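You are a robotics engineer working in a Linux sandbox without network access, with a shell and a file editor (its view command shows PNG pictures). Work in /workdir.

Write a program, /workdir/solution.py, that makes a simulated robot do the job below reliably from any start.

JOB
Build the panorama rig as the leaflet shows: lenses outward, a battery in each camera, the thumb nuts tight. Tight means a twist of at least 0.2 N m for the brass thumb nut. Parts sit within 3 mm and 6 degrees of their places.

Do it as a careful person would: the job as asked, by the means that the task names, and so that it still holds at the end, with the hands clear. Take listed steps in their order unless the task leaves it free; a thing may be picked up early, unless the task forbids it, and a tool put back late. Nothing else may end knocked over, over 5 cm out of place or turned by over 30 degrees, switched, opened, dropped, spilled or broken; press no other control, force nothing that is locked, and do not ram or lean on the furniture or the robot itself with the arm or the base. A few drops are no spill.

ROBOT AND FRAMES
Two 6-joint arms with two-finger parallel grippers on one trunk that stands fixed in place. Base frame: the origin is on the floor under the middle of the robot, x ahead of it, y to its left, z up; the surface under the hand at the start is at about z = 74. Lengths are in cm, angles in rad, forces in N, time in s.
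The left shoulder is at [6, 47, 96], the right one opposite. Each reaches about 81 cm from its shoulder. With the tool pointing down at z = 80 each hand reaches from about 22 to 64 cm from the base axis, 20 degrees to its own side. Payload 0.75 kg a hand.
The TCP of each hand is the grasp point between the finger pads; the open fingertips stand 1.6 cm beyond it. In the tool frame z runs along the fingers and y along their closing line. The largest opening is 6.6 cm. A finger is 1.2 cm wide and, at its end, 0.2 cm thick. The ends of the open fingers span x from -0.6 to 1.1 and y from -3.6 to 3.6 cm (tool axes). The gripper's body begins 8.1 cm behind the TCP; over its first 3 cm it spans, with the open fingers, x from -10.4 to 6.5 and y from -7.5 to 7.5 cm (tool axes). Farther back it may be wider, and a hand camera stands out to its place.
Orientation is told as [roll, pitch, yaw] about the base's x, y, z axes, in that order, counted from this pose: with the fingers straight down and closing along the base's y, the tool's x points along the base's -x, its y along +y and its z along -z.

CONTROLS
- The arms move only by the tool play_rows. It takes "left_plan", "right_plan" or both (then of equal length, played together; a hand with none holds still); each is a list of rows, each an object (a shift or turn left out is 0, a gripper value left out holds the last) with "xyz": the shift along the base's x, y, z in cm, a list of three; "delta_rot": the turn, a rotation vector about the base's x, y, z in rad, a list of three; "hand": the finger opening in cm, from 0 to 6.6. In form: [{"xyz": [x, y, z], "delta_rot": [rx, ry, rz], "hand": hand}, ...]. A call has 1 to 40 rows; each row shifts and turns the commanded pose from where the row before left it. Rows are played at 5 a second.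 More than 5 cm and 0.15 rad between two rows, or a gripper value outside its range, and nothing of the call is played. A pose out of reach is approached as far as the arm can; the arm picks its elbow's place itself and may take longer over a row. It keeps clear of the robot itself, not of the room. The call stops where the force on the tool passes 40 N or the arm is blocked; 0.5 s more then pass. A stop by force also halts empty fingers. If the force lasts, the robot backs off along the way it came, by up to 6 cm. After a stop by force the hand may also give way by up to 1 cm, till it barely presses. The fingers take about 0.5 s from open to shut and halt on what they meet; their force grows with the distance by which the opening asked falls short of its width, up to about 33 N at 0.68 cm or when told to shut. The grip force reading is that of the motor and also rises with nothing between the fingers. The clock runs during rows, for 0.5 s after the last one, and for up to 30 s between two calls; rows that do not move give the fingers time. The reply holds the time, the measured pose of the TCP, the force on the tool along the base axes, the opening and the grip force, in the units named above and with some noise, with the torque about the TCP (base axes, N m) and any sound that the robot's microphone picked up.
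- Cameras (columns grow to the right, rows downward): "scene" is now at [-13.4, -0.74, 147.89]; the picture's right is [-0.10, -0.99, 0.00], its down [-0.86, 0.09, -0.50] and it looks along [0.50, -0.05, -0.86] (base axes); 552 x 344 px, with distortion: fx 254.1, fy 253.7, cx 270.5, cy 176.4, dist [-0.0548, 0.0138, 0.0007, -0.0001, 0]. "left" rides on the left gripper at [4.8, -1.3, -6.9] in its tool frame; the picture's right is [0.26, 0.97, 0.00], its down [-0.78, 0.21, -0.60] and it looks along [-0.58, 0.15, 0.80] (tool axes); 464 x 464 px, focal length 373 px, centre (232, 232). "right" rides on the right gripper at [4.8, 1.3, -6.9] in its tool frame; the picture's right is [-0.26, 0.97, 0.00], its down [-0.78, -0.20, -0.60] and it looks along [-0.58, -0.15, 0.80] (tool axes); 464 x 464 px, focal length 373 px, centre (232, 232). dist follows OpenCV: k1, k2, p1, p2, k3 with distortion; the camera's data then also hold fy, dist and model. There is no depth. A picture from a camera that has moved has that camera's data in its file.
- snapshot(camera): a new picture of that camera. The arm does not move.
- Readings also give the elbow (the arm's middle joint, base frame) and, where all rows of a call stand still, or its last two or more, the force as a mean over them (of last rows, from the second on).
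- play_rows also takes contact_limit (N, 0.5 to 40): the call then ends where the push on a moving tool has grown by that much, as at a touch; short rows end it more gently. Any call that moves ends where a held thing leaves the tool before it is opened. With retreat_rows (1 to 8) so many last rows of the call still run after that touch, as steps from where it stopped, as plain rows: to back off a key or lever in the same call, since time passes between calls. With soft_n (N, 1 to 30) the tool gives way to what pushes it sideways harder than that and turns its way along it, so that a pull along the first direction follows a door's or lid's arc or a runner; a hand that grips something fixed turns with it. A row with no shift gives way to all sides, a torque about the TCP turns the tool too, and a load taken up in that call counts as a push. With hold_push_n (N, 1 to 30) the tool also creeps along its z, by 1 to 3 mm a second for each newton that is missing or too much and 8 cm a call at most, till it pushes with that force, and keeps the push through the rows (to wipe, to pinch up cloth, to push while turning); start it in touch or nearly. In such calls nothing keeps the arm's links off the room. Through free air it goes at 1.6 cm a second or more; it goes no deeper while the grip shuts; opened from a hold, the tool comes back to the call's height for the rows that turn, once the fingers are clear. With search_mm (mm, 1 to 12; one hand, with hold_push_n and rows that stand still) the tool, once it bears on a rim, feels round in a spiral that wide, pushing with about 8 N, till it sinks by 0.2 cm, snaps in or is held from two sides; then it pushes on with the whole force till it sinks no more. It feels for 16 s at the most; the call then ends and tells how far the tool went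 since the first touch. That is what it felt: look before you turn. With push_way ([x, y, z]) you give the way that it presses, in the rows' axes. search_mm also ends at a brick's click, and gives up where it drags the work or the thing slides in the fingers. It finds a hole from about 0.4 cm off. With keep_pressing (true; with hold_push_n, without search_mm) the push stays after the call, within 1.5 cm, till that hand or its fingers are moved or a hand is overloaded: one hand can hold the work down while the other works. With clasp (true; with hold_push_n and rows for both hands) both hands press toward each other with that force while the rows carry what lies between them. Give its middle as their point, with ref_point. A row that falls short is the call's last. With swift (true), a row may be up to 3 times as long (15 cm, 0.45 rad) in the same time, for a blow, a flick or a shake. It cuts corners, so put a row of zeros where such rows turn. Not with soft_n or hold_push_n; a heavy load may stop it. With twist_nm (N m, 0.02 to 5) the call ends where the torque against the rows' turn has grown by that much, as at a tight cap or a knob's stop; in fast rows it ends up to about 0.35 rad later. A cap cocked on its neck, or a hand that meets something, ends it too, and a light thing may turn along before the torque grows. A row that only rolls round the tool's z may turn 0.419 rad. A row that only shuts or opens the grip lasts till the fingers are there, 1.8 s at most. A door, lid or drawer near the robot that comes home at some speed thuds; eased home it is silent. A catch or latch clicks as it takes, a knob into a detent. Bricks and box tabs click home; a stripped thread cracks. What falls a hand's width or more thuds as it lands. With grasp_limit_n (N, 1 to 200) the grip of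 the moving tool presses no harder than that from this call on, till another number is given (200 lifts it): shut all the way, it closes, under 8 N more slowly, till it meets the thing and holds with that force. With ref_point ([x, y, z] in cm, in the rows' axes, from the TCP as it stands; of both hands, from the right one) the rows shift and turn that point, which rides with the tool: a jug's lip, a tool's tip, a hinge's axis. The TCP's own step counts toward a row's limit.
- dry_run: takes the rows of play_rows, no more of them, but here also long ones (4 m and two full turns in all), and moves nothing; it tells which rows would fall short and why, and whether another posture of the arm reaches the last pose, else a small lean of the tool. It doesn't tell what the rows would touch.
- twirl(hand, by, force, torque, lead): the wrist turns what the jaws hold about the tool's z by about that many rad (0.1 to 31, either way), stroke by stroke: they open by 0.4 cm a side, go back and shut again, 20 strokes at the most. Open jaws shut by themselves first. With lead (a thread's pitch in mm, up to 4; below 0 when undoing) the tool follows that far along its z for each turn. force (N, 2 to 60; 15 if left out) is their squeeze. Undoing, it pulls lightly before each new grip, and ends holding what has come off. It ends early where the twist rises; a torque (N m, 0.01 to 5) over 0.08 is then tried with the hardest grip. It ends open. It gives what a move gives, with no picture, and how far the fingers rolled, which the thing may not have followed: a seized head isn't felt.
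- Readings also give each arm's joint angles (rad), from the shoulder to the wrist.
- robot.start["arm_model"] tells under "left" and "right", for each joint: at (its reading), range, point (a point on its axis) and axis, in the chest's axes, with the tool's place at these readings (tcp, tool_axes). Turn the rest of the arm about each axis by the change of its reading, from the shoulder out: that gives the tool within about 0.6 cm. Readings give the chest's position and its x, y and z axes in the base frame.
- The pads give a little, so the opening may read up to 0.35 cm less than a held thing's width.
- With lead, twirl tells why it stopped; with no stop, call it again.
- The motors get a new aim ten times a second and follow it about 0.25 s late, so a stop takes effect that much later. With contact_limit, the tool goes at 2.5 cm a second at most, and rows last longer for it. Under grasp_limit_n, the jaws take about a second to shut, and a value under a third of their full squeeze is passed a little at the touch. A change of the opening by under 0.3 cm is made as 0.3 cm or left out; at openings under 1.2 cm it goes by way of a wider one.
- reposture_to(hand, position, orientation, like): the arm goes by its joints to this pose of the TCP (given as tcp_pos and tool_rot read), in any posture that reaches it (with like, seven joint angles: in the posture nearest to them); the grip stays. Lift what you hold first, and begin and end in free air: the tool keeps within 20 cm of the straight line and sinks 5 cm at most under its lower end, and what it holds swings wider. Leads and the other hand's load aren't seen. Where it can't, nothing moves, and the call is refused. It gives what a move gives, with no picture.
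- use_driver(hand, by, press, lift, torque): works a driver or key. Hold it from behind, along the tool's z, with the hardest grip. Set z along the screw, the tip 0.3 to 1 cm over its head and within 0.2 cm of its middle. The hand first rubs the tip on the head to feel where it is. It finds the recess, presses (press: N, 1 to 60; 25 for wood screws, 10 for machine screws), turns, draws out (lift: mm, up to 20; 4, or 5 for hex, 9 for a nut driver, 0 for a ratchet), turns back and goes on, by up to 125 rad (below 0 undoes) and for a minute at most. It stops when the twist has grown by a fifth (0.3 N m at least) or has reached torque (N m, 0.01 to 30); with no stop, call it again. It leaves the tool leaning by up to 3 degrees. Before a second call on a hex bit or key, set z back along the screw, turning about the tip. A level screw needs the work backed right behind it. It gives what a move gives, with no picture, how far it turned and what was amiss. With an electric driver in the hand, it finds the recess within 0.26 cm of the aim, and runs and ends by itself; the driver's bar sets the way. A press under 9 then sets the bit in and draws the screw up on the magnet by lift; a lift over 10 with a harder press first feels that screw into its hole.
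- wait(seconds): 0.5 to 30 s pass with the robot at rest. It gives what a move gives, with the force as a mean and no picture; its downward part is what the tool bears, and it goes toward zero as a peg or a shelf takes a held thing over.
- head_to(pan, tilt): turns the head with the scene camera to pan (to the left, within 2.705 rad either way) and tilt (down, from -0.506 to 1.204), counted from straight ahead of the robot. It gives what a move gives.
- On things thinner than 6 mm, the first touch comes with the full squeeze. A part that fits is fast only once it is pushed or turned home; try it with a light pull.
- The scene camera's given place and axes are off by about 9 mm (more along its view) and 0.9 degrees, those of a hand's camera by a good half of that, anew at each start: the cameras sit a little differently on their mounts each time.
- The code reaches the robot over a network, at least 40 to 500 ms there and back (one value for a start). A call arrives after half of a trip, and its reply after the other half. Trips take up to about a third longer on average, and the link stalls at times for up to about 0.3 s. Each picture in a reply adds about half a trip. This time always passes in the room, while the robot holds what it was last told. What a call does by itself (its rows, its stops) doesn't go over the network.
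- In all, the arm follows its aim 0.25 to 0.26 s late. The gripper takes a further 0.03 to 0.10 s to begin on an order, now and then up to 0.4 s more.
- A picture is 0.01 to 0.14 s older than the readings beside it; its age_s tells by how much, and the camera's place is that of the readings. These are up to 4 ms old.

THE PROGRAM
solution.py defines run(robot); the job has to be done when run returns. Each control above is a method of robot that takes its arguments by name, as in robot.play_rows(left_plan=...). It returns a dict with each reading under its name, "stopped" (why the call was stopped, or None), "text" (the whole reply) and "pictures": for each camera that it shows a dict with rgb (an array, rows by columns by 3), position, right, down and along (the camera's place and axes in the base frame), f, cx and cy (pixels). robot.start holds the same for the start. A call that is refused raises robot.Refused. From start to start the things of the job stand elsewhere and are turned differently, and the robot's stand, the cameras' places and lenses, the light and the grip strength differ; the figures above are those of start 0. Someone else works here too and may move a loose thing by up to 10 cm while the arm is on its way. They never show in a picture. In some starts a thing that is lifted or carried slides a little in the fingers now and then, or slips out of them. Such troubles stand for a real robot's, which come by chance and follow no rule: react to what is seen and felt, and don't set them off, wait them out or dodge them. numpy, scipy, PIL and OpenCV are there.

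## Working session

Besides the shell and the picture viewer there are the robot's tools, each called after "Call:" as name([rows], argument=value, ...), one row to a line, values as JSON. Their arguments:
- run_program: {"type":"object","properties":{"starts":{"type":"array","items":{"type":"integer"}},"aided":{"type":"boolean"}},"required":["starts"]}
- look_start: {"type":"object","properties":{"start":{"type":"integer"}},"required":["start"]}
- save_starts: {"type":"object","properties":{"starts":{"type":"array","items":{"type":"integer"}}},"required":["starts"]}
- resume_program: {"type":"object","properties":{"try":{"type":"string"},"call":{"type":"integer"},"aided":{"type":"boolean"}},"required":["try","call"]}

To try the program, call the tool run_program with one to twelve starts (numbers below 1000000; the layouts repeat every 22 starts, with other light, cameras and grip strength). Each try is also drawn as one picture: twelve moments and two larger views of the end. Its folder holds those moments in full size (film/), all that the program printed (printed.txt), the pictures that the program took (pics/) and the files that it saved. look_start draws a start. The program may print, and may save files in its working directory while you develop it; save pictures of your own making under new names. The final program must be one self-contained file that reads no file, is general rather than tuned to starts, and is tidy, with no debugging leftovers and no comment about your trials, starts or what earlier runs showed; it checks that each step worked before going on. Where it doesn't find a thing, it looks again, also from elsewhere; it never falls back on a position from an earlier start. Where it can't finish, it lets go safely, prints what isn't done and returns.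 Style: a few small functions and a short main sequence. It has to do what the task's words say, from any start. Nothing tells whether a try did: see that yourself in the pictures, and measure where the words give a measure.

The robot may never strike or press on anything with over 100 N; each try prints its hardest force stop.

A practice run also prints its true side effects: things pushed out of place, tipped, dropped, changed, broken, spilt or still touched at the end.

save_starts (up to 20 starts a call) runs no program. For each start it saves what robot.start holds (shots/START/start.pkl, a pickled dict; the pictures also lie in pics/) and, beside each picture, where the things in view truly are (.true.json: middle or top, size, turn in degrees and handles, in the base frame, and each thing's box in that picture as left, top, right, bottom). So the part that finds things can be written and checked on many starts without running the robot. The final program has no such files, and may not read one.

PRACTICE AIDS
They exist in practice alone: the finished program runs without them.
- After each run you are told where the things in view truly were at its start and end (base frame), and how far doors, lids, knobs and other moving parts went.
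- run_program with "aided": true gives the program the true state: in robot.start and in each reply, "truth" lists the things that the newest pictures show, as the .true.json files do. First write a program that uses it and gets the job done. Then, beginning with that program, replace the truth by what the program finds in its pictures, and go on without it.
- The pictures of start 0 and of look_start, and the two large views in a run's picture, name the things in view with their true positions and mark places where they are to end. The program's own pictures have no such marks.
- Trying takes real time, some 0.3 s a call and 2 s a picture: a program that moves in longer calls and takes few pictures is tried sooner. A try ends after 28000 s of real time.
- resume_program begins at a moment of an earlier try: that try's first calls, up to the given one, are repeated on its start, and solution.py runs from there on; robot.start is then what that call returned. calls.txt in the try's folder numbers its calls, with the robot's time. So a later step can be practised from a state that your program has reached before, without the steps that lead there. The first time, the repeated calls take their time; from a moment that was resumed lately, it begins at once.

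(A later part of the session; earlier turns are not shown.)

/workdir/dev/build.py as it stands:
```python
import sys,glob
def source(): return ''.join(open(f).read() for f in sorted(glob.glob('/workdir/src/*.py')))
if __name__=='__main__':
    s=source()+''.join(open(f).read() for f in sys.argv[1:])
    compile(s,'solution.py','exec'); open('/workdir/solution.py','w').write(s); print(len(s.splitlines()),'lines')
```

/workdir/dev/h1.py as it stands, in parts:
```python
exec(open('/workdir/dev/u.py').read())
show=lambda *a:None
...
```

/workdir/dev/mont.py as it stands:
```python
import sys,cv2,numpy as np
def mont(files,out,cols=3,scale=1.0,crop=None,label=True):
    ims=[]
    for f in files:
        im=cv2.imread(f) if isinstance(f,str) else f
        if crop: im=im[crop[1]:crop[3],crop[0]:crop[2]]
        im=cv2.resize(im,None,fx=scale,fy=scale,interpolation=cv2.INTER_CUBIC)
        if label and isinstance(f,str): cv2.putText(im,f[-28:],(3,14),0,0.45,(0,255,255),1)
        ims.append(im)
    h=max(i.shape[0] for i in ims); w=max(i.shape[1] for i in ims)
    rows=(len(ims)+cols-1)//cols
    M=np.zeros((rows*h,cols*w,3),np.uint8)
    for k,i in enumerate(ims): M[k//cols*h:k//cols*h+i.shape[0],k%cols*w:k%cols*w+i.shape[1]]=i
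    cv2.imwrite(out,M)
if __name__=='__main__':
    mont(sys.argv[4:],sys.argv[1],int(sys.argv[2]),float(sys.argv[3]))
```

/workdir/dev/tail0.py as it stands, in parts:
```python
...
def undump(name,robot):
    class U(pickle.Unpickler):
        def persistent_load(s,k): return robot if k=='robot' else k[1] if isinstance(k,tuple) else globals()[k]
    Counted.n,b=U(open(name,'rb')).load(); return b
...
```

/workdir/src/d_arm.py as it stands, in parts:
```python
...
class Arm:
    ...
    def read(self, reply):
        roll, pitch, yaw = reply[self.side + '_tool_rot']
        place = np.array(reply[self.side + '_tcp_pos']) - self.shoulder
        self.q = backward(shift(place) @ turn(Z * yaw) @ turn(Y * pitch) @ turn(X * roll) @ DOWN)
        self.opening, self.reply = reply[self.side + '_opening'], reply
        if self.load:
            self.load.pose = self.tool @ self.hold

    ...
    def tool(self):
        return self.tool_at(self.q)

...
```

```bash
cd /workdir && for s in 0 1 2 6 8 9 10 11 12 13 16 19; do echo "== $s"; grep -E "NOT SEATED|MISSED|LOST|GAVE UP|STOP|END|search|park|peaks" runs/030_start$s/log.txt | cut -c1-150 | awk '/peaks/{p=$0; if(last!=""&&0)print last; last=$0; n++; printf "%s%s", "", ""; pk=pk" "substr($0,index($0,"peaks")+6); next} {print} END{print "   peaks:" pk}'; done
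```

```text
== 0
[81] park plate [ 48.68 -26.71  74.71] right -> [ 48.75 -57.75  74.03] (2.8, 2.8, 0.0)
[250] park camera [66.02 13.36 75.77] left -> [49.  28.  76.6] (4.6, np.float64(5.75), 3.48)
[254] park camera [66.14 13.37 75.83] left -> [49.   28.   77.07] (4.6, np.float64(5.75), 3.48)
[270] LOST camera [49.07 27.95 77.07]
[270] search {'camera': 1} [array([49.07, 27.95, 77.07])]
[621] STOP right stopped in row 3 (right hand): it sank and bears again, or is held from two sides; the commanded pose is now the measured one [2.3, 0
[621]     search mm [ 0.51 -0.59 -8.61] rot [ 0.23 -0.02 -0.01] F [2.3, 0.3, 2.8] and): it sank and bears again, or is held from two sides; the comman
[1134] END 
   peaks: [0.45] [0.45 0.4 ] [0.38] [0.38 0.46] [0.38] [0.38 0.42]
== 1
[84] search {'battery': 1} [array([26.02, 20.45, 75.67])]
[95] park plate [ 56.09 -28.86  74.78] right -> [ 51.   -57.5   74.03] (2.8, 2.8, 0.0)
[138] STOP right stopped in row 9 (right hand): the held thing left the tool; the commanded pose is now the measured one [0.7, 0.1, 1.1] [ 39.37 -17.9
[139] LOST camera [ 39.5  -17.64  81.93]
[139] search {'camera': 1} [array([ 39.5 , -17.64,  81.93])]
[1160] END 
   peaks: [0.3] [0.3  0.26] [0.27] [0.27 0.33] [0.28] [0.28 0.38]
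== 2
[143] STOP left stopped in row 9 (left hand): the held thing left the tool; the commanded pose is now the measured one [-0.5, 0.8, -0.6] [56.7  27.01 
[144] LOST camera [56.86 27.2  84.12]
[144] search {'camera': 1} [array([56.86, 27.2 , 84.12])]
[301] park camera [65.62  7.55 78.09] left -> [ 35.75 -12.75  78.11] (4.6, np.float64(5.0), 2.505964425626941)
[655] STOP right stopped in row 3 (right hand): it sank and bears again, or is held from two sides; the commanded pose is now the measured one [1.4, -
[655]     search mm [ 0.71  0.52 -8.64] rot [ 0.23 -0.34  0.03] F [1.4, -0.3, 1.4] and): it sank and bears again, or is held from two sides; the comma
[1232] END 
   peaks: [0.34] [0.34 0.35] [0.29] [0.29 0.28] [0.3] [0.3  0.33]
== 6
[86] park plate [ 54.17 -24.13  74.73] right -> [ 54.5  -52.5   74.01] (2.8, 2.8, 0.0)
[102] park nut [ 54.18 -38.27  75.74] right -> [ 34.75 -11.25  75.81] (2.6, 2.6, 0.06)
[1193] END 
   peaks: [0.32] [0.32 0.29] [0.25] [0.25 0.34] [0.34] [0.34 0.38]
== 8
[81] search {'battery': 1} [array([67.13, 32.54, 75.7 ]), array([68.24, 32.5 , 76.22])]
[93] park plate [ 55.38 -24.56  74.79] right -> [ 49.25 -53.25  74.03] (2.8, 2.8, 0.0)
[113] park nut [ 55.76 -41.51  75.76] right -> [ 36.   -11.25  75.81] (2.6, 2.6, 0.06)
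[127] park nut [ 49.38 -37.05  75.75] right -> [ 47.25 -15.5   75.81] (2.6, 2.6, 0.06)
[1139] END 
   peaks: [0.41] [0.41 0.49] [0.42] [0.42 0.56] [0.48] [0.48 0.48]
== 9
[86] search {'nut': 2} [array([ 32.24, -29.87,  75.27]), array([ 43.31, -53.16,  75.25])]
[97] search {'nut': 1} [array([ 43.32, -53.16,  75.25])]
[109] park plate [ 55.04 -34.72  74.79] right -> [ 50.5  -62.75  74.03] (2.8, 2.8, 0.0)
[312] park camera [69.03 11.89 75.23] left -> [ 37.   -15.75  76.06] (4.6, np.float64(5.25), 2.48)
[467] LOST battery [49.35  6.77 76.51]
[467] search {'battery': 1} [array([49.35,  6.77, 76.51])]
[1268] END 
   peaks: [0.29] [0.29 0.38] [0.45] [0.45 0.41] [0.38] [0.38 0.31]
== 10
[101] search {'battery': 1} [array([42.67, 37.25, 76.49]), array([43.49, 38.17, 76.3 ])]
[112] park plate [ 48.68 -25.19  74.7 ] right -> [ 49.5  -53.    74.01] (2.8, 2.8, 0.0)
[628] MISSED nut [ 0.09 -0.04 -0.06] [1.8, 0.3, 3.8]
[651] LOST nut [ 44.58 -40.25  75.67]
[651] search {'nut': 1} [array([ 44.58, -40.25,  75.67])]
[1177] END 
   peaks: [0.42] [0.42 0.41] [0.36] [0.36 0.38] [0.4] [0.4  0.35]
== 11
[85] park plate [ 54.4  -21.06  74.79] right -> [ 47.   -51.25  74.  ] (2.8, 2.8, 0.0)
[103] park nut [ 40.63 -35.57  75.74] right -> [ 46.5  -14.25  75.81] (2.6, 2.6, 0.06)
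[118] park nut [ 48.47 -35.52  75.71] right -> [35.25 -8.   75.83] (2.6, 2.6, 0.26)
[226] STOP right stopped in row 3 (right hand): it sank and bears again, or is held from two sides; the commanded pose is now the measured one [1.8, 0
[226]     search mm [  0.96   0.33 -10.84] rot [ 0.96 -1.85 -0.32] F [1.8, 0.6, 1.5] and): it sank and bears again, or is held from two sides; the com
[419] LOST battery [32.98  3.89 76.5 ]
[419] search {'battery': 1} [array([32.98,  3.89, 76.5 ])]
[439] MISSED battery [-1.85  6.23 -8.06] [7.1, -2.3, -1.3]
[458] END 5 battery(s) to fit, 3 tube(s) to fit, 1 plate(s) to fit, 3 nut(s) to fit, 3 nut(s) to tighten
   peaks:
== 12
[84] park plate [ 54.54 -25.02  74.76] right -> [ 55.75 -53.25  74.03] (2.8, 2.8, 0.0)
[100] park nut [ 48.46 -37.43  75.69] right -> [ 35.25 -12.75  75.82] (2.6, 2.6, 0.26)
[114] park nut [ 62.95 -38.54  75.7 ] right -> [ 44.75 -13.5   75.83] (2.6, 2.6, 0.26)
[138] STOP right stopped in row 5 (right hand): the held thing left the tool; the commanded pose is now the measured one [-3.2, -3.9, 0.3] [47.89 -5.1
[139] LOST base [53.22 -2.35 77.23]
[139] search {'base': 1} [array([53.22, -2.35, 77.23])]
[153] LOST base [52.89 -1.62 74.85]
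[153] search {'base': 1} [array([52.89, -1.62, 74.85])]
[169] MISSED base [-0.96 -0.51  0.21] [7.6, 8.5, -2.1]
[296] STOP right stopped in row 3 (right hand): it sank and bears again, or is held from two sides; the commanded pose is now the measured one [2.1, 1
[296]     search mm [  1.9    0.53 -10.61] rot [ 0.78 -0.68  0.12] F [2.1, 1.3, 2.5] and): it sank and bears again, or is held from two sides; the com
[402] STOP right stopped in row 13 (right hand): the held thing left the tool; the commanded pose is now the measured one [4.2, 4.2, 0.6] [ 47.88 -13.
[403] LOST camera [ 47.24 -13.62  84.61]
[403] search {'camera': 1} [array([ 47.24, -13.62,  84.61])]
[414] search {'camera': 1} [array([49.99, -6.43, 76.33])]
[425] park camera [50.34 -4.7  76.6 ] right -> [ 39.25 -55.25  75.8 ] (4.6, 4.6, 0.2)
[441] park camera [ 39.13 -55.18  75.87] right -> [ 40.5  -47.5   75.79] (4.6, 4.6, 0.0)
[474] STOP right stopped in row 14 (right hand): the force on the tool passed its limit at 40 N (the readings are from after the stop); the commanded 
[478] LOST camera [35.87 -0.13 78.08]
[478] search {'camera': 1} [array([35.87, -0.13, 78.08])]
[514] STOP right stopped in row 3 (right hand): it sank and bears again, or is held from two sides; the commanded pose is now the measured one [-2.4, 
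[514]     search mm [  2.17   0.97 -10.  ] rot [ 0.25 -1.36  0.1 ] F [-2.4, -0.3, 2.1] and): it sank and bears again, or is held from two sides; the c
[559] LOST battery [40.07  8.1  76.51]
[559] search {'battery': 1} [array([40.07,  8.1 , 76.51])]
[585] NOT SEATED
[682] park battery [ 47.11 -36.21  82.24] right -> [ 40.   -54.5   75.73] (1.1, np.float64(1.25), 1.44)
[694] STOP right stopped in row 8 (right hand): the arm was blocked; the commanded pose is now the measured one [4.0, -1.5, -3.6] [ 40.17 -52.35  78.7
[696] STOP right stopped in row 3 (right hand): the arm was blocked; the commanded pose is now the measured one [0.6, 0.0, 2.1] [ 39.98 -52.42  79.48]
[718]     search mm [ 1.29 -2.35 -3.23] rot [ 0.08 -1.31 -0.51] F [-3.7, -4.7, 8.0] 
[727]     search mm [ 2.23 -0.75 -2.52] rot [ 0.19 -0.32 -1.08] F [-6.5, -3.2, 9.6] 
[735]     search mm [ 1.74 -1.42 -2.58] rot [ 0.16 -0.85  0.01] F [-6.9, -1.4, 10.1] 
[735] GAVE UP battery
[765]     search mm [ 1.45 -1.06 -3.47] rot [-0.12 -0.15  0.78] F [-8.1, -1.3, 6.8] 
[773]     search mm [ 1.72 -1.   -3.42] rot [-0.07 -0.83  0.65] F [5.8, 2.0, 8.7] 
[781]     search mm [ 1.57 -0.96 -2.89] rot [ 0.39 -0.24 -0.7 ] F [-6.8, -0.8, 8.1] 
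[781] GAVE UP battery
[812]     search mm [-3.02  2.61 -3.02] rot [-0.41 -1.14 -0.11] F [-8.0, -4.5, 9.5] 
[820]     search mm [12.46 -9.56 -1.57] rot [-0.12 -0.94  0.32] F [7.1, 1.1, 9.5] 
[830]     search mm [ 0.15  0.95 -0.26] rot [ 0.4  -1.88 -0.02] F [6.3, 0.9, 10.7] 
[830] GAVE UP battery
[950]     search mm [ 4.21  1.17 -5.62] rot [-0.17  1.18  1.31] F [-19.2, -4.5, 8.9] 
[962]     search mm [ 2.42  0.46 -6.2 ] rot [-0.04 -1.44  0.48] F [-10.2, -2.2, 7.7] 
[973]     search mm [-0.11  1.09 -4.92] rot [0.64 0.5  0.73] F [7.2, 7.0, 7.0] 
[973] GAVE UP plate
[1006]     search mm [ 6.17  0.88 -6.76] rot [-0.03  1.9  -0.58] F [-8.1, -0.3, 10.5] 
[1016]     search mm [-0.58 -7.25 -6.1 ] rot [ 1.35 -1.36 -0.01] F [4.6, 2.8, 6.8] 
[1027] STOP right stopped in row 3 (right hand): it sank and bears again, or is held from two sides; the commanded pose is now the measured one [-1.3,
[1027]     search mm [ 1.61  1.34 -4.83] rot [ 0.42 -1.57 -2.65] F [-1.3, -1.1, -0.8] and): it sank and bears again, or is held from two sides; the co
[1027] GAVE UP plate
[1062] STOP right stopped in row 9 (right hand): the held thing left the tool; the commanded pose is now the measured one [-3.6, 0.2, 1.0] [ 46.   -45
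[1063] LOST nut [ 45.89 -45.25  79.54]
[1063] search {'nut': 1} [array([ 45.89, -45.25,  79.54])]
[1628] END 
   peaks: [0.48] [0.48 0.46] [0.46] [0.46 0.38] [0.44] [0.44 0.44]
== 13
[83] park plate [ 54.08 -22.38  74.76] right -> [ 46.75 -50.75  74.02] (2.8, 2.8, 0.0)
[101] park nut [ 48.68 -36.92  75.76] right -> [ 46.25 -13.25  75.82] (2.6, 2.6, 0.06)
[252] STOP right stopped in row 3 (right hand): it sank and bears again, or is held from two sides; the commanded pose is now the measured one [-1.7, 
[252]     search mm [  1.37   0.77 -10.47] rot [ 0.57 -1.84 -0.58] F [-1.7, -0.1, -0.4] and): it sank and bears again, or is held from two sides; the 
[486] LOST battery [38.21 -1.44 76.5 ]
[486] search {'battery': 1} [array([38.21, -1.44, 76.5 ])]
[545] LOST battery [38.3 -1.1 76.5]
[545] search {'battery': 1} [array([38.3, -1.1, 76.5])]
[633] LOST battery [38.1  -0.96 76.5 ]
[633] search {'battery': 1} [array([38.1 , -0.96, 76.5 ])]
[807] STOP right stopped in row 3 (right hand): it sank and bears again, or is held from two sides; the commanded pose is now the measured one [8.9, 2
[807]     search mm [  0.34  -0.49 -10.86] rot [-0.34  0.76  0.19] F [8.9, 2.5, 4.8] and): it sank and bears again, or is held from two sides; the com
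[1308] END 
   peaks: [0.46] [0.46 0.48] [0.42] [0.42 0.42] [0.44] [0.44 0.42]
== 16
[85] park plate [ 54.12 -25.68  74.73] right -> [ 53.5  -52.75  74.04] (2.8, 2.8, 0.0)
[102] park nut [ 56.2  -39.85  75.75] right -> [35.75 -9.25 75.82] (2.6, 2.6, 0.06)
[116] park nut [ 50.46 -38.65  75.76] right -> [ 46.25 -15.25  75.82] (2.6, 2.6, 0.06)
[335] park camera [76.04 21.77 77.25] left -> [51.5  35.25 78.11] (4.6, np.float64(5.0), 2.16)
[553] park battery [34.19 13.21 76.5 ] left -> [51.5  35.25 76.51] (3.2, 3.2, 0.0)
[567] park battery [51.69 35.19 76.44] left -> [49.  26.5 76.5] (3.2, 3.2, 0.0)
[583] park battery [49.26 26.32 76.43] left -> [51.5  35.25 76.5 ] (3.2, 3.2, 0.0)
[598] park battery [51.45 35.01 76.43] left -> [49.   26.25 76.51] (1.1, 1.1, 0.0)
[613] END 1 battery(s) to fit, 3 tube(s) to fit, 1 plate(s) to fit, 3 nut(s) to fit, 3 nut(s) to tighten
   peaks:
== 19
[83] search {'camera': 1} [array([48.65, 40.22, 77.34]), array([48.31, 41.18, 76.35]), array([48.94, 40.95, 75.75])]
[94] park plate [ 51.75 -26.37  74.76] right -> [ 59.5  -56.    74.03] (2.8, 2.8, 0.0)
[308] STOP right stopped in row 3 (right hand): it sank and bears again, or is held from two sides; the commanded pose is now the measured one [5.4, 2
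[308]     search mm [ 1.9   0.36 -9.39] rot [ 0.53 -2.25  0.18] F [5.4, 2.7, 3.1] and): it sank and bears again, or is held from two sides; the comman
[464] park battery [63.42 10.94 74.98] left -> [ 31.   -11.    75.81] (3.2, np.float64(4.25), 3.0)
[480] LOST battery [ 31.01 -11.03  75.81]
[480] search {'battery': 1} [array([ 31.01, -11.03,  75.81])]
[520] LOST battery [30.76  1.79 76.5 ]
[520] search {'battery': 1} [array([30.76,  1.79, 76.5 ])]
[549] STOP left stopped in row 9 (left hand): the force on the tool passed its limit at 40 N (the readings are from after the stop); the commanded pos
[551] LOST battery [34.63 -5.85 76.58]
[551] search {'battery': 1} [array([34.63, -5.85, 76.58])]
[555] STOP right stopped in row 4 (left hand): the arm was blocked (hand on the other arm); the commanded pose is now the measured one [4.2, 5.5, 3.0]
[1172] END 
   peaks: [0.43] [0.43 0.41] [0.51] [0.51 0.46] [0.52] [0.52 0.51]
```

```bash
cd /workdir && ls -l --time-style=full-iso runs/030_start*/log.txt | cut -c30-; sed -n '/^\[40[0-9]\]/,$p' runs/030_start11/log.txt | cut -c1-170 | head -60; sed -n '425,460p' runs/030_start11/calls.txt | cut -c1-200
```

```text
0 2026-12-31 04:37:14.784437286 +0000 runs/030_start0/log.txt
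9 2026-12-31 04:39:08.012441424 +0000 runs/030_start1/log.txt
3 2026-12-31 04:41:15.608446088 +0000 runs/030_start10/log.txt
5 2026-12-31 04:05:08.528366883 +0000 runs/030_start11/log.txt
5 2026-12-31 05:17:06.968524718 +0000 runs/030_start12/log.txt
0 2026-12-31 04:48:29.029346878 +0000 runs/030_start13/log.txt
5 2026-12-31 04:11:18.524713737 +0000 runs/030_start16/log.txt
2 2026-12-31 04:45:01.344454338 +0000 runs/030_start19/log.txt
4 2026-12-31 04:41:42.044447054 +0000 runs/030_start2/log.txt
3 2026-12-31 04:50:45.444466915 +0000 runs/030_start6/log.txt
6 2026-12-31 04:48:21.048461637 +0000 runs/030_start8/log.txt
5 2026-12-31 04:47:05.976722949 +0000 runs/030_start9/log.txt
[400]     down mm [ -0.03  -0.5  -15.6 ] rot [-0.15 -0.19 -0.36] F [2.0, 1.0, 4.7] 
[403]   refit battery 0.80 21 [ 0.08 -0.04  0.06] [0.15 0.25 0.78]
[403] === STATE 403 831.4
[403] route battery [ inf 9.07 8.62 9.78 8.71]
[403] leg battery [33.9  17.84 76.48] left -> [35.25  0.75 76.5 ] None
[407]   refit battery 0.86 30 [-0.02  0.02  0.01] [ 0.36 -0.23 -0.52]
[410]   shut battery left [-0.01 -0.02  0.03] 3.11 (3.2, 3.2, 0.0) lean 16
[414]   hold battery 0.60 50 [-0.07 -0.02 -0.88] [  0.05 -22.66   0.04] 3.11
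[416]   down [-2.27  3.14  0.32]
[419]   refit battery 0.39 26 [ 0.1   0.06 -0.  ] [-0.01  0.02 -1.73]
[419] LOST battery [32.98  3.89 76.5 ]
[419] search {'battery': 1} [array([32.98,  3.89, 76.5 ])]
[430]     battery [62.2  21.58 77.6 ] 0.56 69 165
[430] === STATE 430 837.5
[430] route battery [ inf  inf 9.78 8.71  inf]
[430] leg battery [37.86 34.85 76.47] left -> [35.25  0.75 76.5 ] None
[432]   refit battery 0.72 78 [-0.01 -0.05 -0.13] [-0.06  0.91  0.39]
[439] MISSED battery [-1.85  6.23 -8.06] [7.1, -2.3, -1.3]
[441] === STATE 441 837.5
[441] route battery [ inf  inf 9.78 8.71  inf]
[441] leg battery [37.86 34.8  76.34] left -> [35.25  0.75 76.5 ] None
[443]   refit battery 0.60 36 [ 0.52 -3.16 -0.04] [-0.13 -0.19  1.84]
[443] === STATE 443 837.5
[443] route battery [ inf  inf 9.78  inf  inf]
[443] leg battery [34.66 27.17 76.42] left -> [35.25  0.75 76.5 ] None
[446]   refit battery 0.73 17 [ 0.73 -2.3  -0.01] [-0.51 -0.56  1.23]
[446] === STATE 446 837.5
[446] route battery [  inf   inf 10.02   inf   inf]
[446] leg battery [35.39 24.87 76.41] left -> [35.25  0.75 76.5 ] None
[448]   refit battery 0.84 31 [ 0.37  0.29 -0.  ] [-0.98 -0.88 -1.09]
[458] END 5 battery(s) to fit, 3 tube(s) to fit, 1 plate(s) to fit, 3 nut(s) to fit, 3 nut(s) to tighten
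425 890.2 s snapshot
426 896.9 s play_rows
427 896.9 s snapshot
428 898.1 s play_rows
429 900.7 s play_rows
430 900.8 s snapshot
431 908.1 s play_rows
432 908.2 s snapshot
433 912.8 s play_rows
434 916.2 s play_rows
435 916.9 s play_rows
436 917.7 s play_rows
437 918.5 s play_rows
438 919.2 s play_rows
439 920.0 s play_rows
440 921.0 s play_rows
441 925.6 s play_rows
442 931.0 s play_rows
443 931.1 s snapshot
444 933.2 s play_rows
445 934.6 s play_rows
446 934.6 s snapshot
447 937.3 s play_rows
448 937.4 s snapshot
449 938.2 s play_rows
450 939.0 s play_rows
451 939.7 s play_rows
452 940.7 s play_rows
453 943.6 s play_rows
454 944.9 s play_rows
455 946.7 s play_rows
456 948.2 s play_rows
```

```bash
cd /workdir && python3 - <<'EOF'
exec(open('/workdir/dev/u.py').read())
for n in (403,430,441,443,446):
    b=undump(f'runs/030_start11/s{n}.pkl',None); a=b.left
    print(n,'q',a.q,'aim',a.aim,'joints',a.reply['left_joint angles'],a.tool[:3,3],a.adrift); print('   leads',a.leads); print('   ',a.reply['text'][:300].replace('\n',' | '))
EOF
ls runs/030_start11/ov | sed -n '/^04/p' | tr '\n' ' '; python3 dev/mont.py view/a.png 4 0.45 runs/030_start11/ov/04{07,14,19,32,43,46,48}*.jpg
```

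```text
403 q [-0.36 -0.32  2.1   0.02  1.39 -0.4 ] aim [-0.35 -0.34  2.11  0.02  1.39 -0.39] joints [0.36, -0.323, 0.0, 2.103, -0.021, 1.395, 0.4] [ 29.84  38.21 100.17] False
   leads [[ 0.   -0.01  0.   -0.   -0.   -0.02]
 [ 0.01  0.01  0.01  0.   -0.01  0.01]]
    time: 747.1 | left_tcp_pos: [29.42, 38.67, 100.17] | left_tool_rot: [0.031, 0.021, 0.037] | left_ft_force: [5.9, -3.5, 2.7] | left_torque: [0.06, -0.09, 0.09] | left_opening: 6.03 | left_grip_force: 0.0 | left_joint angles: [0.36, -0.323, 0.0, 2.103, -0.021, 1.395, 0.4] | left_elbow: [2.41, 48.39, 126.28] | right_tcp
430 q [-1.13  1.11  0.29  0.08  1.9  -2.05] aim [-1.07  0.77  0.97 -0.18  1.27 -3.04] joints [1.134, 1.114, 0.0, 0.271, -0.08, 1.904, 2.046] [30.83 -3.95 89.91] False
   leads [[ 0.05 -0.31  0.69 -0.26 -0.62 -0.99]
 [ 0.06 -0.27  0.68 -0.25 -0.63 -0.98]]
    time: 900.7 | left_tcp_pos: [31.13, -3.16, 89.73] | left_tool_rot: [0.094, -0.138, 0.927] | left_ft_force: [-3.3, 7.1, 0.9] | left_torque: [-0.06, -0.08, -0.1] | left_opening: 6.59 | left_grip_force: 0.1 | left_joint angles: [1.134, 1.114, 0.0, 0.271, -0.08, 1.904, 2.046] | left_elbow: [18.49, 20.19, 103.91] | left h
441 q [-0.19 -0.23  2.25  2.41  0.3  -2.11] aim [-0.28 -0.09  2.16  0.66  1.73 -1.46] joints [0.19, -0.232, 0.0, 2.244, 0.724, -0.291, -1.035] [ 50.86  41.6  109.02] False
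   leads [[-0.66  0.16 -0.07 -1.99  0.77  0.65]
 [-0.09  1.18  0.01 -1.76  1.43  1.52]]
    time: 925.6 | left_tcp_pos: [51.07, 42.24, 109.45] | left_tool_rot: [1.032, -1.142, -1.064] | left_ft_force: [0.3, 0.5, -3.5] | left_torque: [-0.04, 0.12, -0.09] | left_opening: 2.48 | left_grip_force: 0.1 | left_joint angles: [0.19, -0.232, 0.0, 2.244, 0.724, -0.291, -1.035] | left_elbow: [4.89, 47.21, 126.59] | rig
443 q [-1.06  0.46  1.48  0.31  1.82 -1.04] aim [-1.01  1.35  2.01 -1.99  2.33 -1.88] joints [1.056, 0.464, 0.0, 1.478, 2.833, -1.82, -2.098] [28.49 18.41 93.63] False
   leads [[ 0.05 -0.12  0.55 -2.3  -0.15 -0.83]
 [ 0.62  0.9   0.63 -2.07  0.51  0.04]]
    time: 931.0 | left_tcp_pos: [28.58, 19.04, 93.91] | left_tool_rot: [0.689, 0.04, -0.018] | left_ft_force: [-4.4, 8.6, -0.4] | left_torque: [-0.09, -0.05, -0.12] | left_opening: 2.48 | left_grip_force: 0.0 | left_joint angles: [1.056, 0.464, 0.0, 1.478, 2.833, -1.82, -2.098] | left_elbow: [15.2, 30.69, 120.19] | left 
446 q [-1.03  0.44  1.51  0.28  1.8  -1.14] aim [ 0.37  0.28  2.49 -2.77  1.07 -0.75] joints [1.025, 0.447, 0.0, 1.503, 2.859, -1.798, -1.998] [28.79 19.18 93.41] False
   leads [[ 0.83 -0.15  0.92 -3.06 -0.73 -0.48]
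 [ 1.39  0.87  1.   -2.83 -0.07  0.4 ]]
    time: 934.6 | left_tcp_pos: [28.87, 19.82, 93.69] | left_tool_rot: [0.667, -0.004, 0.094] | left_ft_force: [6.2, -10.3, -1.8] | left_torque: [0.17, 0.06, -0.08] | left_opening: 2.48 | left_grip_force: 0.0 | left_joint angles: [1.025, 0.447, 0.0, 1.503, 2.859, -1.798, -1.998] | left_elbow: [15.5, 31.31, 120.49] | righ
0403_battery.jpg 0407_battery.jpg 0414_battery.jpg 0419_battery.jpg 0432_battery.jpg 0443_battery.jpg 0446_battery.jpg 0448_battery.jpg 
```

View /workdir/view/a.png

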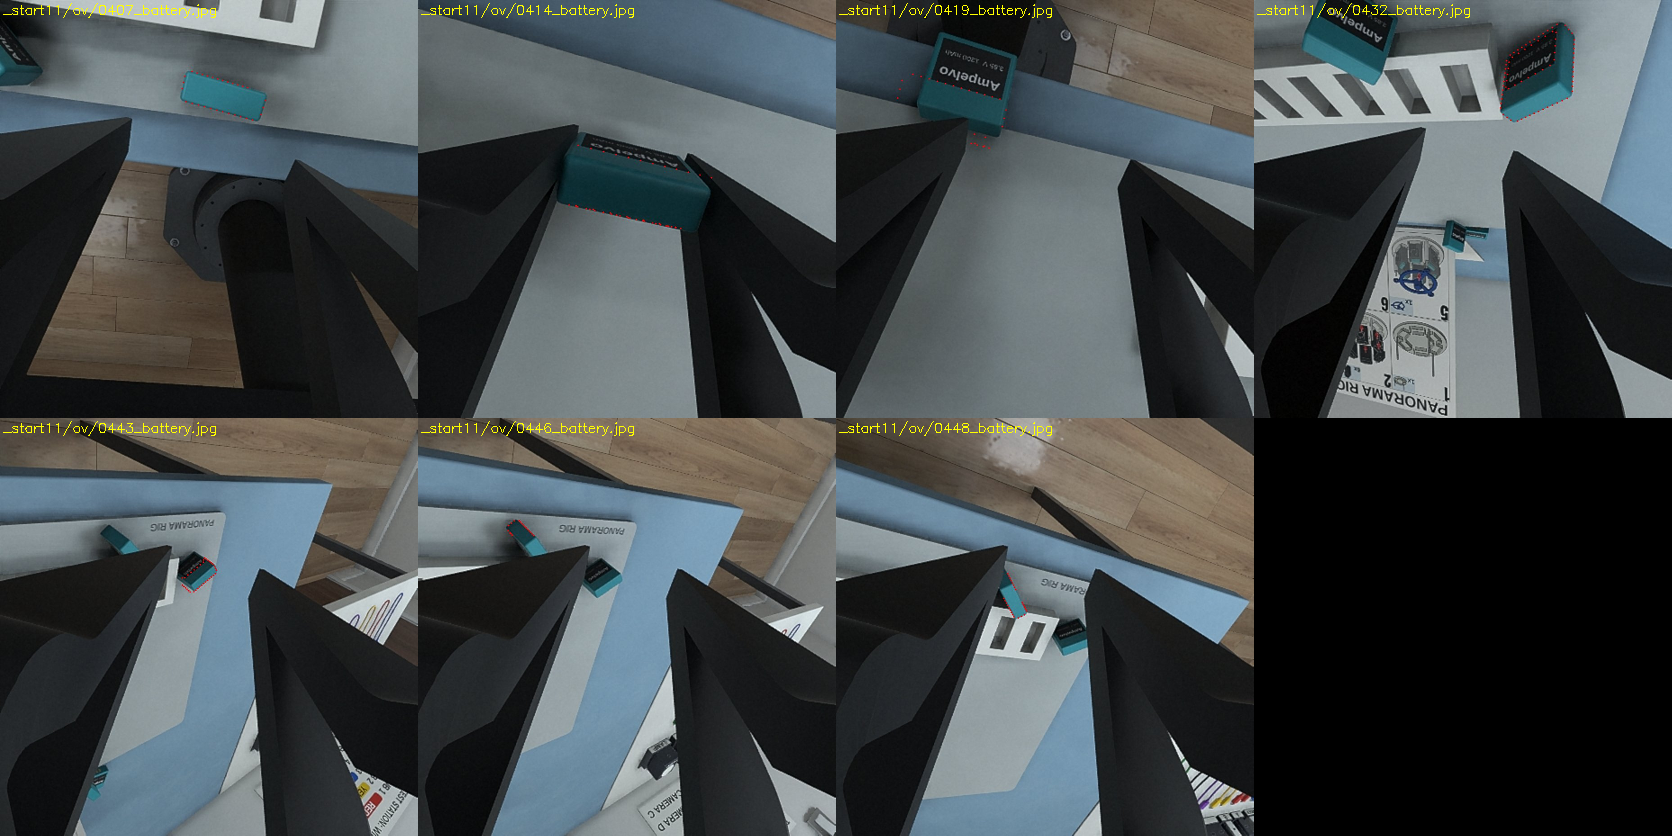

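```bash
cd /workdir && awk -F'[][]' '$2>=125 && $2<=200' runs/030_start12/log.txt | cut -c1-175; echo ...; awk -F'[][]' '$2>=392 && $2<=520' runs/030_start12/log.txt | cut -c1-175
```

```text
[125]   hold nut 0.55 32 [-0.02 -0.01  0.  ] [ 0.01 -0.16 -0.  ] 2.5
[127]   down [-0.24 -0.42 -0.24]
[130]   refit nut 0.77 50 [-0.03  0.04 -0.11] [-0.31 -0.13  0.35]
[130] route base [2.88]
[130] leg base [53.18 -2.47 74.8 ] right -> [ 50.75 -31.75  74.8 ] 0
[133]   refit base 0.88 159 [-0.02  0.02  0.04] [-0.07  0.    0.05]
[137]   shut base right [-0.04  0.05  0.03] 3.2 (3.18, 3.18, 0.25) lean 14
[138] STOP right stopped in row 5 (right hand): the held thing left the tool; the commanded pose is now the measured one [-3.2, -3.9, 0.3] [47.89 -5.1  79.94]
[139] LOST base [53.22 -2.35 77.23]
[139] search {'base': 1} [array([53.22, -2.35, 77.23])]
[150]     base [52.89 -1.62 74.85] 0.8 1728 0
[150] route base [3.29]
[150] leg base [52.89 -1.62 74.85] right -> [ 50.75 -31.75  74.8 ] 0
[153]   refit base 0.22 103 [ 0.63 -1.78 -0.02] [-1.23 -0.99 -3.89]
[153] LOST base [52.89 -1.62 74.85]
[153] search {'base': 1} [array([52.89, -1.62, 74.85])]
[163]     base [52.27 -1.53 74.81] 0.85 1731 0
[163] route base [2.87]
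[163] leg base [52.27 -1.53 74.81] right -> [ 50.75 -31.75  74.8 ] 0
[165]   refit base 0.91 109 [-0.1  -0.11 -0.01] [-0.32  0.06 -0.01]
[169] MISSED base [-0.96 -0.51  0.21] [7.6, 8.5, -2.1]
[171] route base [2.87]
[171] leg base [52.17 -1.64 74.8 ] right -> [ 50.75 -31.75  74.8 ] 0
[173]   refit base 0.90 161 [ 0.17 -0.05  0.06] [ 0.19 -0.26 -0.28]
[179]   shut base right [-0.19 -0.02  0.05] 3.2 (3.18, 3.18, 0.25) lean 14
[183]   hold base 0.79 101 [ 0.08  0.02 -0.02] [-0.16  0.12  0.59] 3.2
[185]   down [ 0.05 -0.11  0.12]
[188]   refit base 0.90 166 [-0.06  0.02  0.08] [-0.03 -0.07 -0.  ]
[188] === STATE 188 492.6
[188] route camera [7.69 6.01 6.6  6.01 6.01 6.01]
[188] leg camera [57.41 29.   78.12] left -> [35.75 -0.25 78.1 ] None
[191]   refit camera 0.87 60 [0.05 0.04 0.09] [0.82 0.11 0.31]
[195]   shut camera left [-0.05  0.1   0.  ] 3.04 (3.1, 3.1, 0.0) lean 1
[198]   hold camera 0.87 59 [ 0.02 -0.03 -0.04] [ 0.94  0.18 -0.01] 3.04
[200]   down [-0.29 -0.03  0.11]
...
[392]   refit camera 0.83 68 [ 0.03 -0.02 -0.01] [-0.09  0.51 -0.06]
[392] === STATE 392 956.6
[392] route camera [2.72]
[392] leg camera [35.9  -0.42 78.09] right -> [ 52.76 -37.42  79.2 ] 0
[395]   refit camera 0.82 71 [-0.07  0.05  0.05] [-0.3   0.73 -0.05]
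[400]   shut camera right [ 0.   -0.17 -0.22] 3.0 (3.1, 3.1, 0.0) lean 1
[402] STOP right stopped in row 13 (right hand): the held thing left the tool; the commanded pose is now the measured one [4.2, 4.2, 0.6] [ 47.88 -13.14  86.99]
[403] LOST camera [ 47.24 -13.62  84.61]
[403] search {'camera': 1} [array([ 47.24, -13.62,  84.61])]
[414]     camera [49.99 -6.43 76.33] 0.42 201 81
[414] search {'camera': 1} [array([49.99, -6.43, 76.33])]
[425]     camera [50.34 -4.7  76.6 ] 0.8 296 82
[425] === STATE 425 1076.9
[425] route camera [inf]
[425] route camera [2.59]
[425] park camera [50.34 -4.7  76.6 ] right -> [ 39.25 -55.25  75.8 ] (4.6, 4.6, 0.2)
[428]   refit camera 0.89 50 [ 0.01 -0.01 -0.01] [ 0.63 -0.76  0.25]
[431]   shut camera right [-0.08  0.07  0.07] 4.52 (4.6, 4.6, 0.2) lean 9
[436]   hold camera 0.83 56 [-0.04  0.01 -0.05] [ 0.41  0.62 -0.23] 4.52
[438]   down [-0.11 -0.02  0.13]
[441]   refit camera 0.89 52 [-0.01  0.09  0.07] [-0.01 -0.11 -0.23]
[441] === STATE 441 1119.3
[441] route camera [inf]
[441] route camera [2.89]
[441] park camera [ 39.13 -55.18  75.87] right -> [ 40.5  -47.5   75.79] (4.6, 4.6, 0.0)
[443]   refit camera 0.88 45 [ 0.01 -0.02  0.03] [-0.37  0.23  0.12]
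[446]   shut camera right [-0.06 -0.23 -0.08] 4.52 (4.6, 4.6, 0.0) lean 9
[451]   hold camera 0.79 55 [-0.01  0.01 -0.09] [-0.03  1.4  -0.11] 4.52
[453]   down [ 0.09 -0.07  0.13]
[456]   refit camera 0.88 46 [-0.04 -0.03  0.06] [0.68 0.13 0.13]
[456] === STATE 456 1152.4
[456] route camera [9.55]
[456] leg camera [ 40.55 -47.6   75.85] right -> [35.75 -0.25 78.1 ] None
[459]   refit camera 0.88 81 [ 0.02 -0.01  0.01] [0.75 0.44 0.03]
[462]   shut camera right [ 0.03 -0.08  0.11] 4.52 (4.6, 4.6, 0.0) lean 20
[467]   hold camera 0.84 66 [ 0.03 -0.    0.11] [-0.13  4.18  0.17] 4.52
[469]   down [0.08 0.07 0.05]
[472]   refit camera 0.86 81 [ 0.04  0.05 -0.02] [-0.21  0.22  0.14]
[472] === STATE 472 1192.5
[472] route camera [2.72]
[472] leg camera [35.87 -0.13 78.08] right -> [ 52.76 -37.42  79.2 ] 0
[474] STOP right stopped in row 14 (right hand): the force on the tool passed its limit at 40 N (the readings are from after the stop); the commanded pose is now the measured 
[474] === STATE 474 1198.2
[474] route camera [5.22]
[474] leg camera [35.87 -0.13 78.08] right -> [ 52.76 -37.42  79.2 ] 0
[478]   refit camera 0.07 38 [ 0.76  1.41 -0.02] [-156.61  -88.35    1.28]
[478] LOST camera [35.87 -0.13 78.08]
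[478] search {'camera': 1} [array([35.87, -0.13, 78.08])]
[488]     camera [40.19  1.71 78.16] 0.78 408 0
[488] === STATE 488 1231.6
[488] route camera [4.79]
[488] leg camera [40.19  1.71 78.16] right -> [ 52.76 -37.42  79.2 ] 0
[490]   refit camera 0.73 83 [-0.04 -0.03  0.03] [-0.66  0.52  0.71]
[494]   shut camera right [ 0.05 -0.    0.  ] 3.04 (3.1, 3.1, 0.0) lean 14
[498]   hold camera 0.80 60 [0.1  0.03 0.26] [ 0.2  -2.04  0.41] 3.0
[498]   refit base 0.56 30 [-0.05 -0.05  0.07] [-0.06 -0.03 -0.25]
[504]     ready mm [-1.87 -1.06  2.89] rot [ 0.13  0.24 -0.14] F [-9.6, -0.8, 0.2] 
[505]     peck mm [ 1.5  -0.26 -2.17] rot [ 0.22 -0.34 -0.02] F [-5.3, -1.3, 16.3] 
[509]   hold camera 0.79 60 [-0.01 -0.01  0.01] [ 0.11 -0.07  0.  ] 3.0
[509]   refit base 0.50 28 [ 0.09 -0.08 -0.12] [ 0.02  0.05 -0.26]
[512]     ready mm [-0.13 -0.15  2.83] rot [0.16 0.07 0.13] F [-8.3, -1.2, 0.5] 
[513]     peck mm [ 0.47  0.76 -1.6 ] rot [ 0.15 -0.24  0.23] F [-4.3, -2.6, 14.0] 
[514] STOP right stopped in row 3 (right hand): it sank and bears again, or is held from two sides; the commanded pose is now the measured one [-2.4, -0.3, 2.1] [ 53.55 -37.58
[514]     search mm [  2.17   0.97 -10.  ] rot [ 0.25 -1.36  0.1 ] F [-2.4, -0.3, 2.1] and): it sank and bears again, or is held from two sides; the commanded pose is now t
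[515]     down mm [ 2.28  1.12 -9.91] rot [ 0.29 -1.47  0.1 ] F [-0.8, -0.5, 3.4] 
[518]   refit camera 0.70 77 [0.08 0.08 0.1 ] [0.56 0.93 0.29]
[518] === STATE 518 1297.2
[518] === STATE 518 1297.2
[518] route battery [ 4.27  4.02  8.02 10.03  8.22  9.09]
[518] leg battery [38.84 -9.4  76.48] right -> [ 56.75 -33.11  82.51] 8
```

View /workdir/runs/030_start12/film.png

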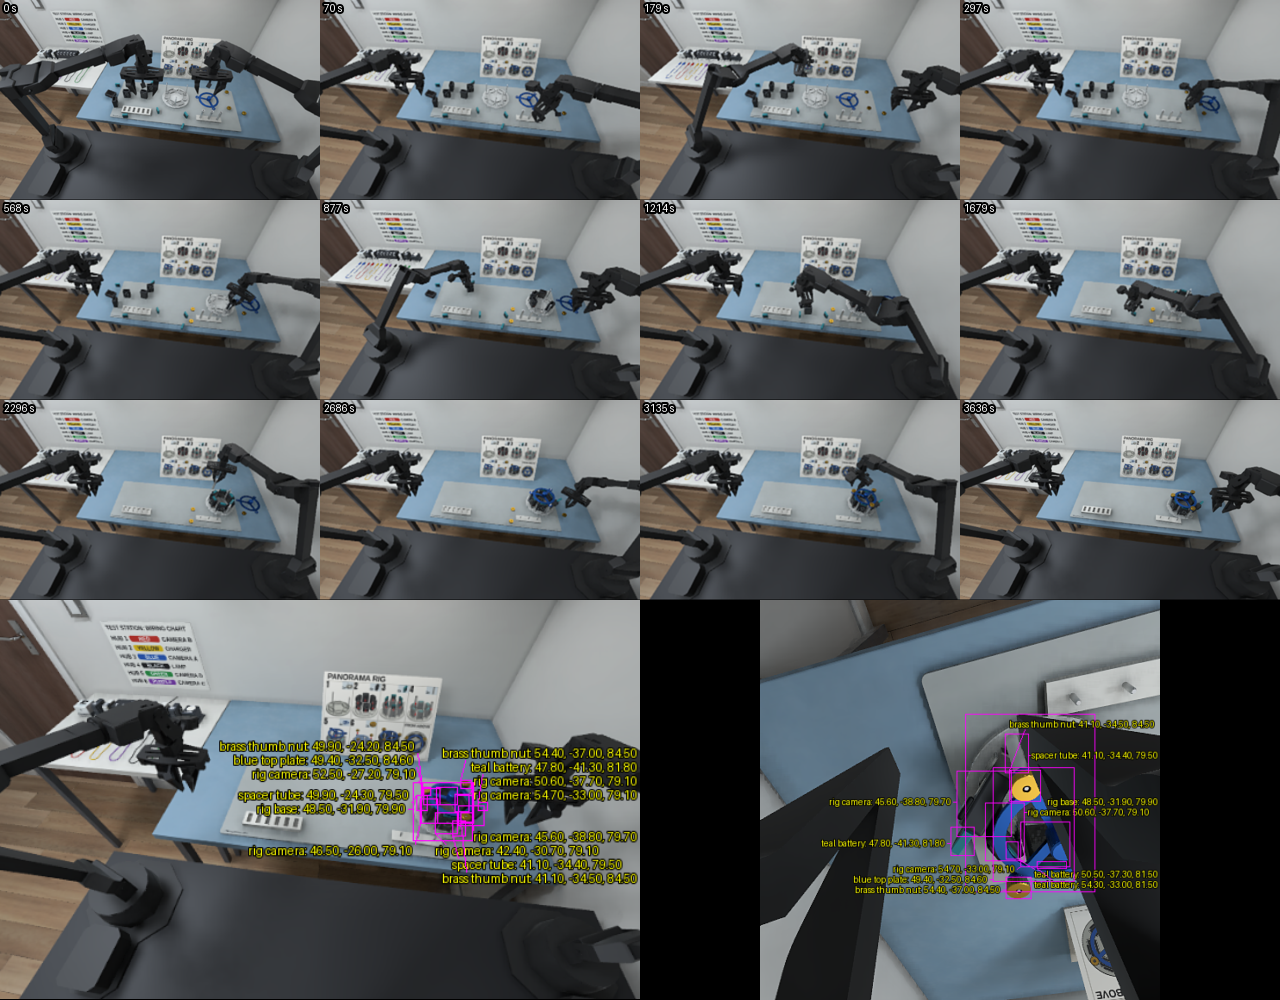

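```bash
cd /workdir && grep -E "^\[474\] STOP" runs/030_start12/log.txt | cut -c150-; awk -F'[][]' '$2>=559 && $2<=586' runs/030_start12/log.txt | cut -c1-155; echo ...;  awk -F'[][]' '$2>=680 && $2<=735' runs/030_start12/log.txt | cut -c1-155 | grep -v "peck\|ready"; awk -F'[][]' '$2>=831 && $2<=870' runs/030_start12/log.txt | cut -c1-155; cd runs/030_start12/ov; python3 /workdir/dev/mont.py /workdir/view/a.png 4 0.45 0153* 0472* 0478* 0572* 0577*battery* 0585* 068* 0699* 2>&1 | tail -1; ls | awk '$1>"0560" && $1<"0740"' | tr '\n' ' '
```

```text
 pose is now the measured one [1.2, 4.1, -4.7] [36.77 -1.27 80.73]
[559]   refit battery 0.16 39 [-0.97 -1.36 -0.02] [  2.92   1.15 -16.22]
[559] LOST battery [40.07  8.1  76.51]
[559] search {'battery': 1} [array([40.07,  8.1 , 76.51])]
[569]     battery [37.28  6.43 76.49] 0.67 390 0
[569] === STATE 569 1385.7
[569] route battery [10.07  8.26  9.13  7.45]
[569] leg battery [37.28  6.43 76.49] right -> [ 46.94 -36.39  82.64] 5
[572]   refit battery 0.83 30 [-0.07  0.09 -0.09] [ 2.61  0.16 -0.45]
[575]   shut battery right [0.01 0.17 0.22] 0.97 (1.1, 1.1, 0.0) lean 15
[579]   hold battery 0.57 9 [-0.6  -0.11 -0.37] [ -0.01 -28.87  -0.23] 0.97
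[579]   refit camera 0.64 18 [0.04 0.09 0.02] [-0.06  0.01  0.36]
[580]     ready mm [-0.41  0.47  3.02] rot [ 0.37  0.31 -0.13] F [2.2, -0.7, 3.1] 
[581]     peck mm [ 0.79 -0.1  -6.84] rot [-0.19 -0.3   0.19] F [0.2, 0.2, 6.6] 
[582]     down mm [  3.     0.11 -10.78] rot [-0.55 -1.11  0.37] F [-4.3, -1.5, 15.2] 
[585]   refit battery 0.54 34 [0.13 0.09 0.69] [-0.11  0.18  0.91]
[585] NOT SEATED
[585] === STATE 585 1464.3
[585] route battery [10.07  8.26  9.13   inf]
[585] leg battery [33.68 27.37 76.48] left -> [35.25  0.75 76.5 ] None
...
[682]   refit battery 0.78 18 [0.   0.03 0.08] [-0.05  0.03  1.26]
[682] === STATE 682 1706.1
[682] route battery [inf]
[682] route battery [5.1]
[682] park battery [ 47.11 -36.21  82.24] right -> [ 40.   -54.5   75.73] (1.1, np.float64(1.25), 1.44)
[684]   refit battery 0.57 28 [ 0.06 -0.22  0.01] [-0.08  0.03  1.2 ]
[689]   shut battery right [-0.06  0.02 -0.07] 0.97 (1.1, np.float64(1.25), 1.44) lean 1
[693]   hold battery 0.45 39 [ 0.23 -0.02 -0.79] [ 0.71 32.9   0.24] 0.97
[694] STOP right stopped in row 8 (right hand): the arm was blocked; the commanded pose is now the measured one [4.0, -1.5, -3.6] [ 40.17 -52.35  78.78]
[694]   down [0.19 2.41 1.18]
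[696] STOP right stopped in row 3 (right hand): the arm was blocked; the commanded pose is now the measured one [0.6, 0.0, 2.1] [ 39.98 -52.42  79.48]
[697]   refit battery 0.77 52 [-0.28 -0.44 -0.04] [-0.1  -0.65 -3.21]
[697] === STATE 697 1737.6
[697] route battery [4.12]
[697] leg battery [ 39.91 -52.53  75.68] right -> [ 46.98 -36.29  82.65] 0
[701]   refit battery 0.79 42 [ 0.07  0.02 -0.03] [-0.8  -2.71  0.  ]
[704]   shut battery right [ 0.02  0.05 -0.1 ] 0.97 (1.1, 1.1, 0.0) lean 3
[708]   hold battery 0.54 34 [ 0.17  0.04 -0.11] [-0.33 -1.24 -0.1 ] 0.97
[708]   refit camera 0.73 29 [-0.02  0.1   0.03] [-0.02  0.11  0.3 ]
[714]   hold battery 0.56 34 [ 0.01  0.01 -0.06] [ 0.33 -0.14 -0.09] 0.97
[714]   refit camera 0.79 36 [0.05 0.   0.01] [-0.06  0.03  0.12]
[718]     search mm [ 1.29 -2.35 -3.23] rot [ 0.08 -1.31 -0.51] F [-3.7, -4.7, 8.0] 
[723]   hold battery 0.58 23 [-0.05 -0.   -0.02] [ 0.02 -4.13  0.05] 0.97
[723]   refit camera 0.78 36 [ 0.04 -0.1  -0.  ] [-0.06  0.02  0.05]
[727]     search mm [ 2.23 -0.75 -2.52] rot [ 0.19 -0.32 -1.08] F [-6.5, -3.2, 9.6] 
[732]   hold battery 0.59 22 [ 0.    0.   -0.01] [ 0.13 -0.2   0.03] 0.97
[732]   refit camera 0.74 31 [ 0.02 -0.01 -0.01] [-0.02  0.01 -0.56]
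[735]     search mm [ 1.74 -1.42 -2.58] rot [ 0.16 -0.85  0.01] F [-6.9, -1.4, 10.1] 
[735] GAVE UP battery
[835]   hold battery 0.41 30 [-0.03  0.    0.23] [ 0.67 -2.22  0.03] 0.97
[837]   down [ 0.18 -0.1   0.12]
[840]   refit battery 0.78 42 [ 0.08  0.19 -0.02] [-0.48 -2.33  0.  ]
[840] === STATE 840 2133.7
[840] route battery [6.45]
[840] leg battery [ 40.26 -54.41  75.68] right -> [ 47.28 -36.21  82.69] 1
[842]   refit battery 0.76 30 [ 0.08 -0.18 -0.01] [-0.58 -2.96 -0.27]
[846]   shut battery right [ 0.11 -0.17 -0.1 ] 0.97 (1.1, 1.1, 0.0) lean 16
[850]   hold battery 0.62 10 [-0.5  -0.08 -0.4 ] [  0.05 -28.75  -0.23] 0.97
[850]   refit camera 0.70 18 [-0.03  0.   -0.  ] [-0.01 -0.02  0.02]
[854]     ready mm [-0.85 -0.1   3.24] rot [-0.48  0.15  0.32] F [-6.5, -5.1, 1.6] 
[855]     peck mm [ 0.42 -0.48 -7.46] rot [-0.19 -0.24 -0.43] F [-0.4, 0.0, 4.0] 
[856]     down mm [  3.43  -1.82 -10.45] rot [-0.8  -0.98 -0.25] F [-4.8, -1.7, 13.3] 
[859]   refit battery 0.53 21 [0.06 0.07 0.22] [-0.34  0.24  1.84]
[859] === STATE 859 2168.7
[859] === STATE 859 2168.7
[859] route tube [2.72 2.72 2.72]
[859] leg tube [ 38.52 -28.37  79.53] right -> [ 43.48 -34.34  81.07] 0
[862]   refit tube 0.62 48 [-0.03  0.03 -0.02] [ 0.25 -0.01 -0.04]
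[865]   shut tube right [-0.03  0.01 -0.09] 1.29 (1.4, 1.4, 0.0) lean 0
[868]   hold tube 0.59 36 [-0.09  0.01  0.01] [ 0.3  -0.18 -0.  ] 1.29
[868]   refit base 0.39 73 [ 0.32  0.29 -0.02] [ 0.02 -0.03  0.82]

0572_battery.jpg 0579_battery.jpg 0579_camera.jpg 0585_battery.jpg 0588_battery.jpg 0595_battery.jpg 0600_battery.jpg 0603_battery.jpg 0610_battery.jpg 0610_camera.jpg 0617_battery.jpg 0620_battery.jpg 0626_battery.jpg 0631_battery.jpg 0634_battery.jpg 0641_battery.jpg 0641_camera.jpg 0648_battery.jpg 0651_battery.jpg 0658_battery.jpg 0663_battery.jpg 0666_battery.jpg 0673_battery.jpg 0673_camera.jpg 0682_battery.jpg 0684_battery.jpg 0693_battery.jpg 0697_battery.jpg 0701_battery.jpg 0708_battery.jpg 0708_camera.jpg 0714_battery.jpg 0714_camera.jpg 0723_battery.jpg 0723_camera.jpg 0732_battery.jpg 0732_camera.jpg 
```

```bash
cd /workdir/runs/030_start12/ov; python3 /workdir/dev/mont.py /workdir/view/a.png 4 0.47 0472* 0478* 0572* 0579*battery* 0585* 0684* 0693* 0708*battery* 0732*battery* 0842* 0850*battery* 0859*
```

```text
(no output)
```

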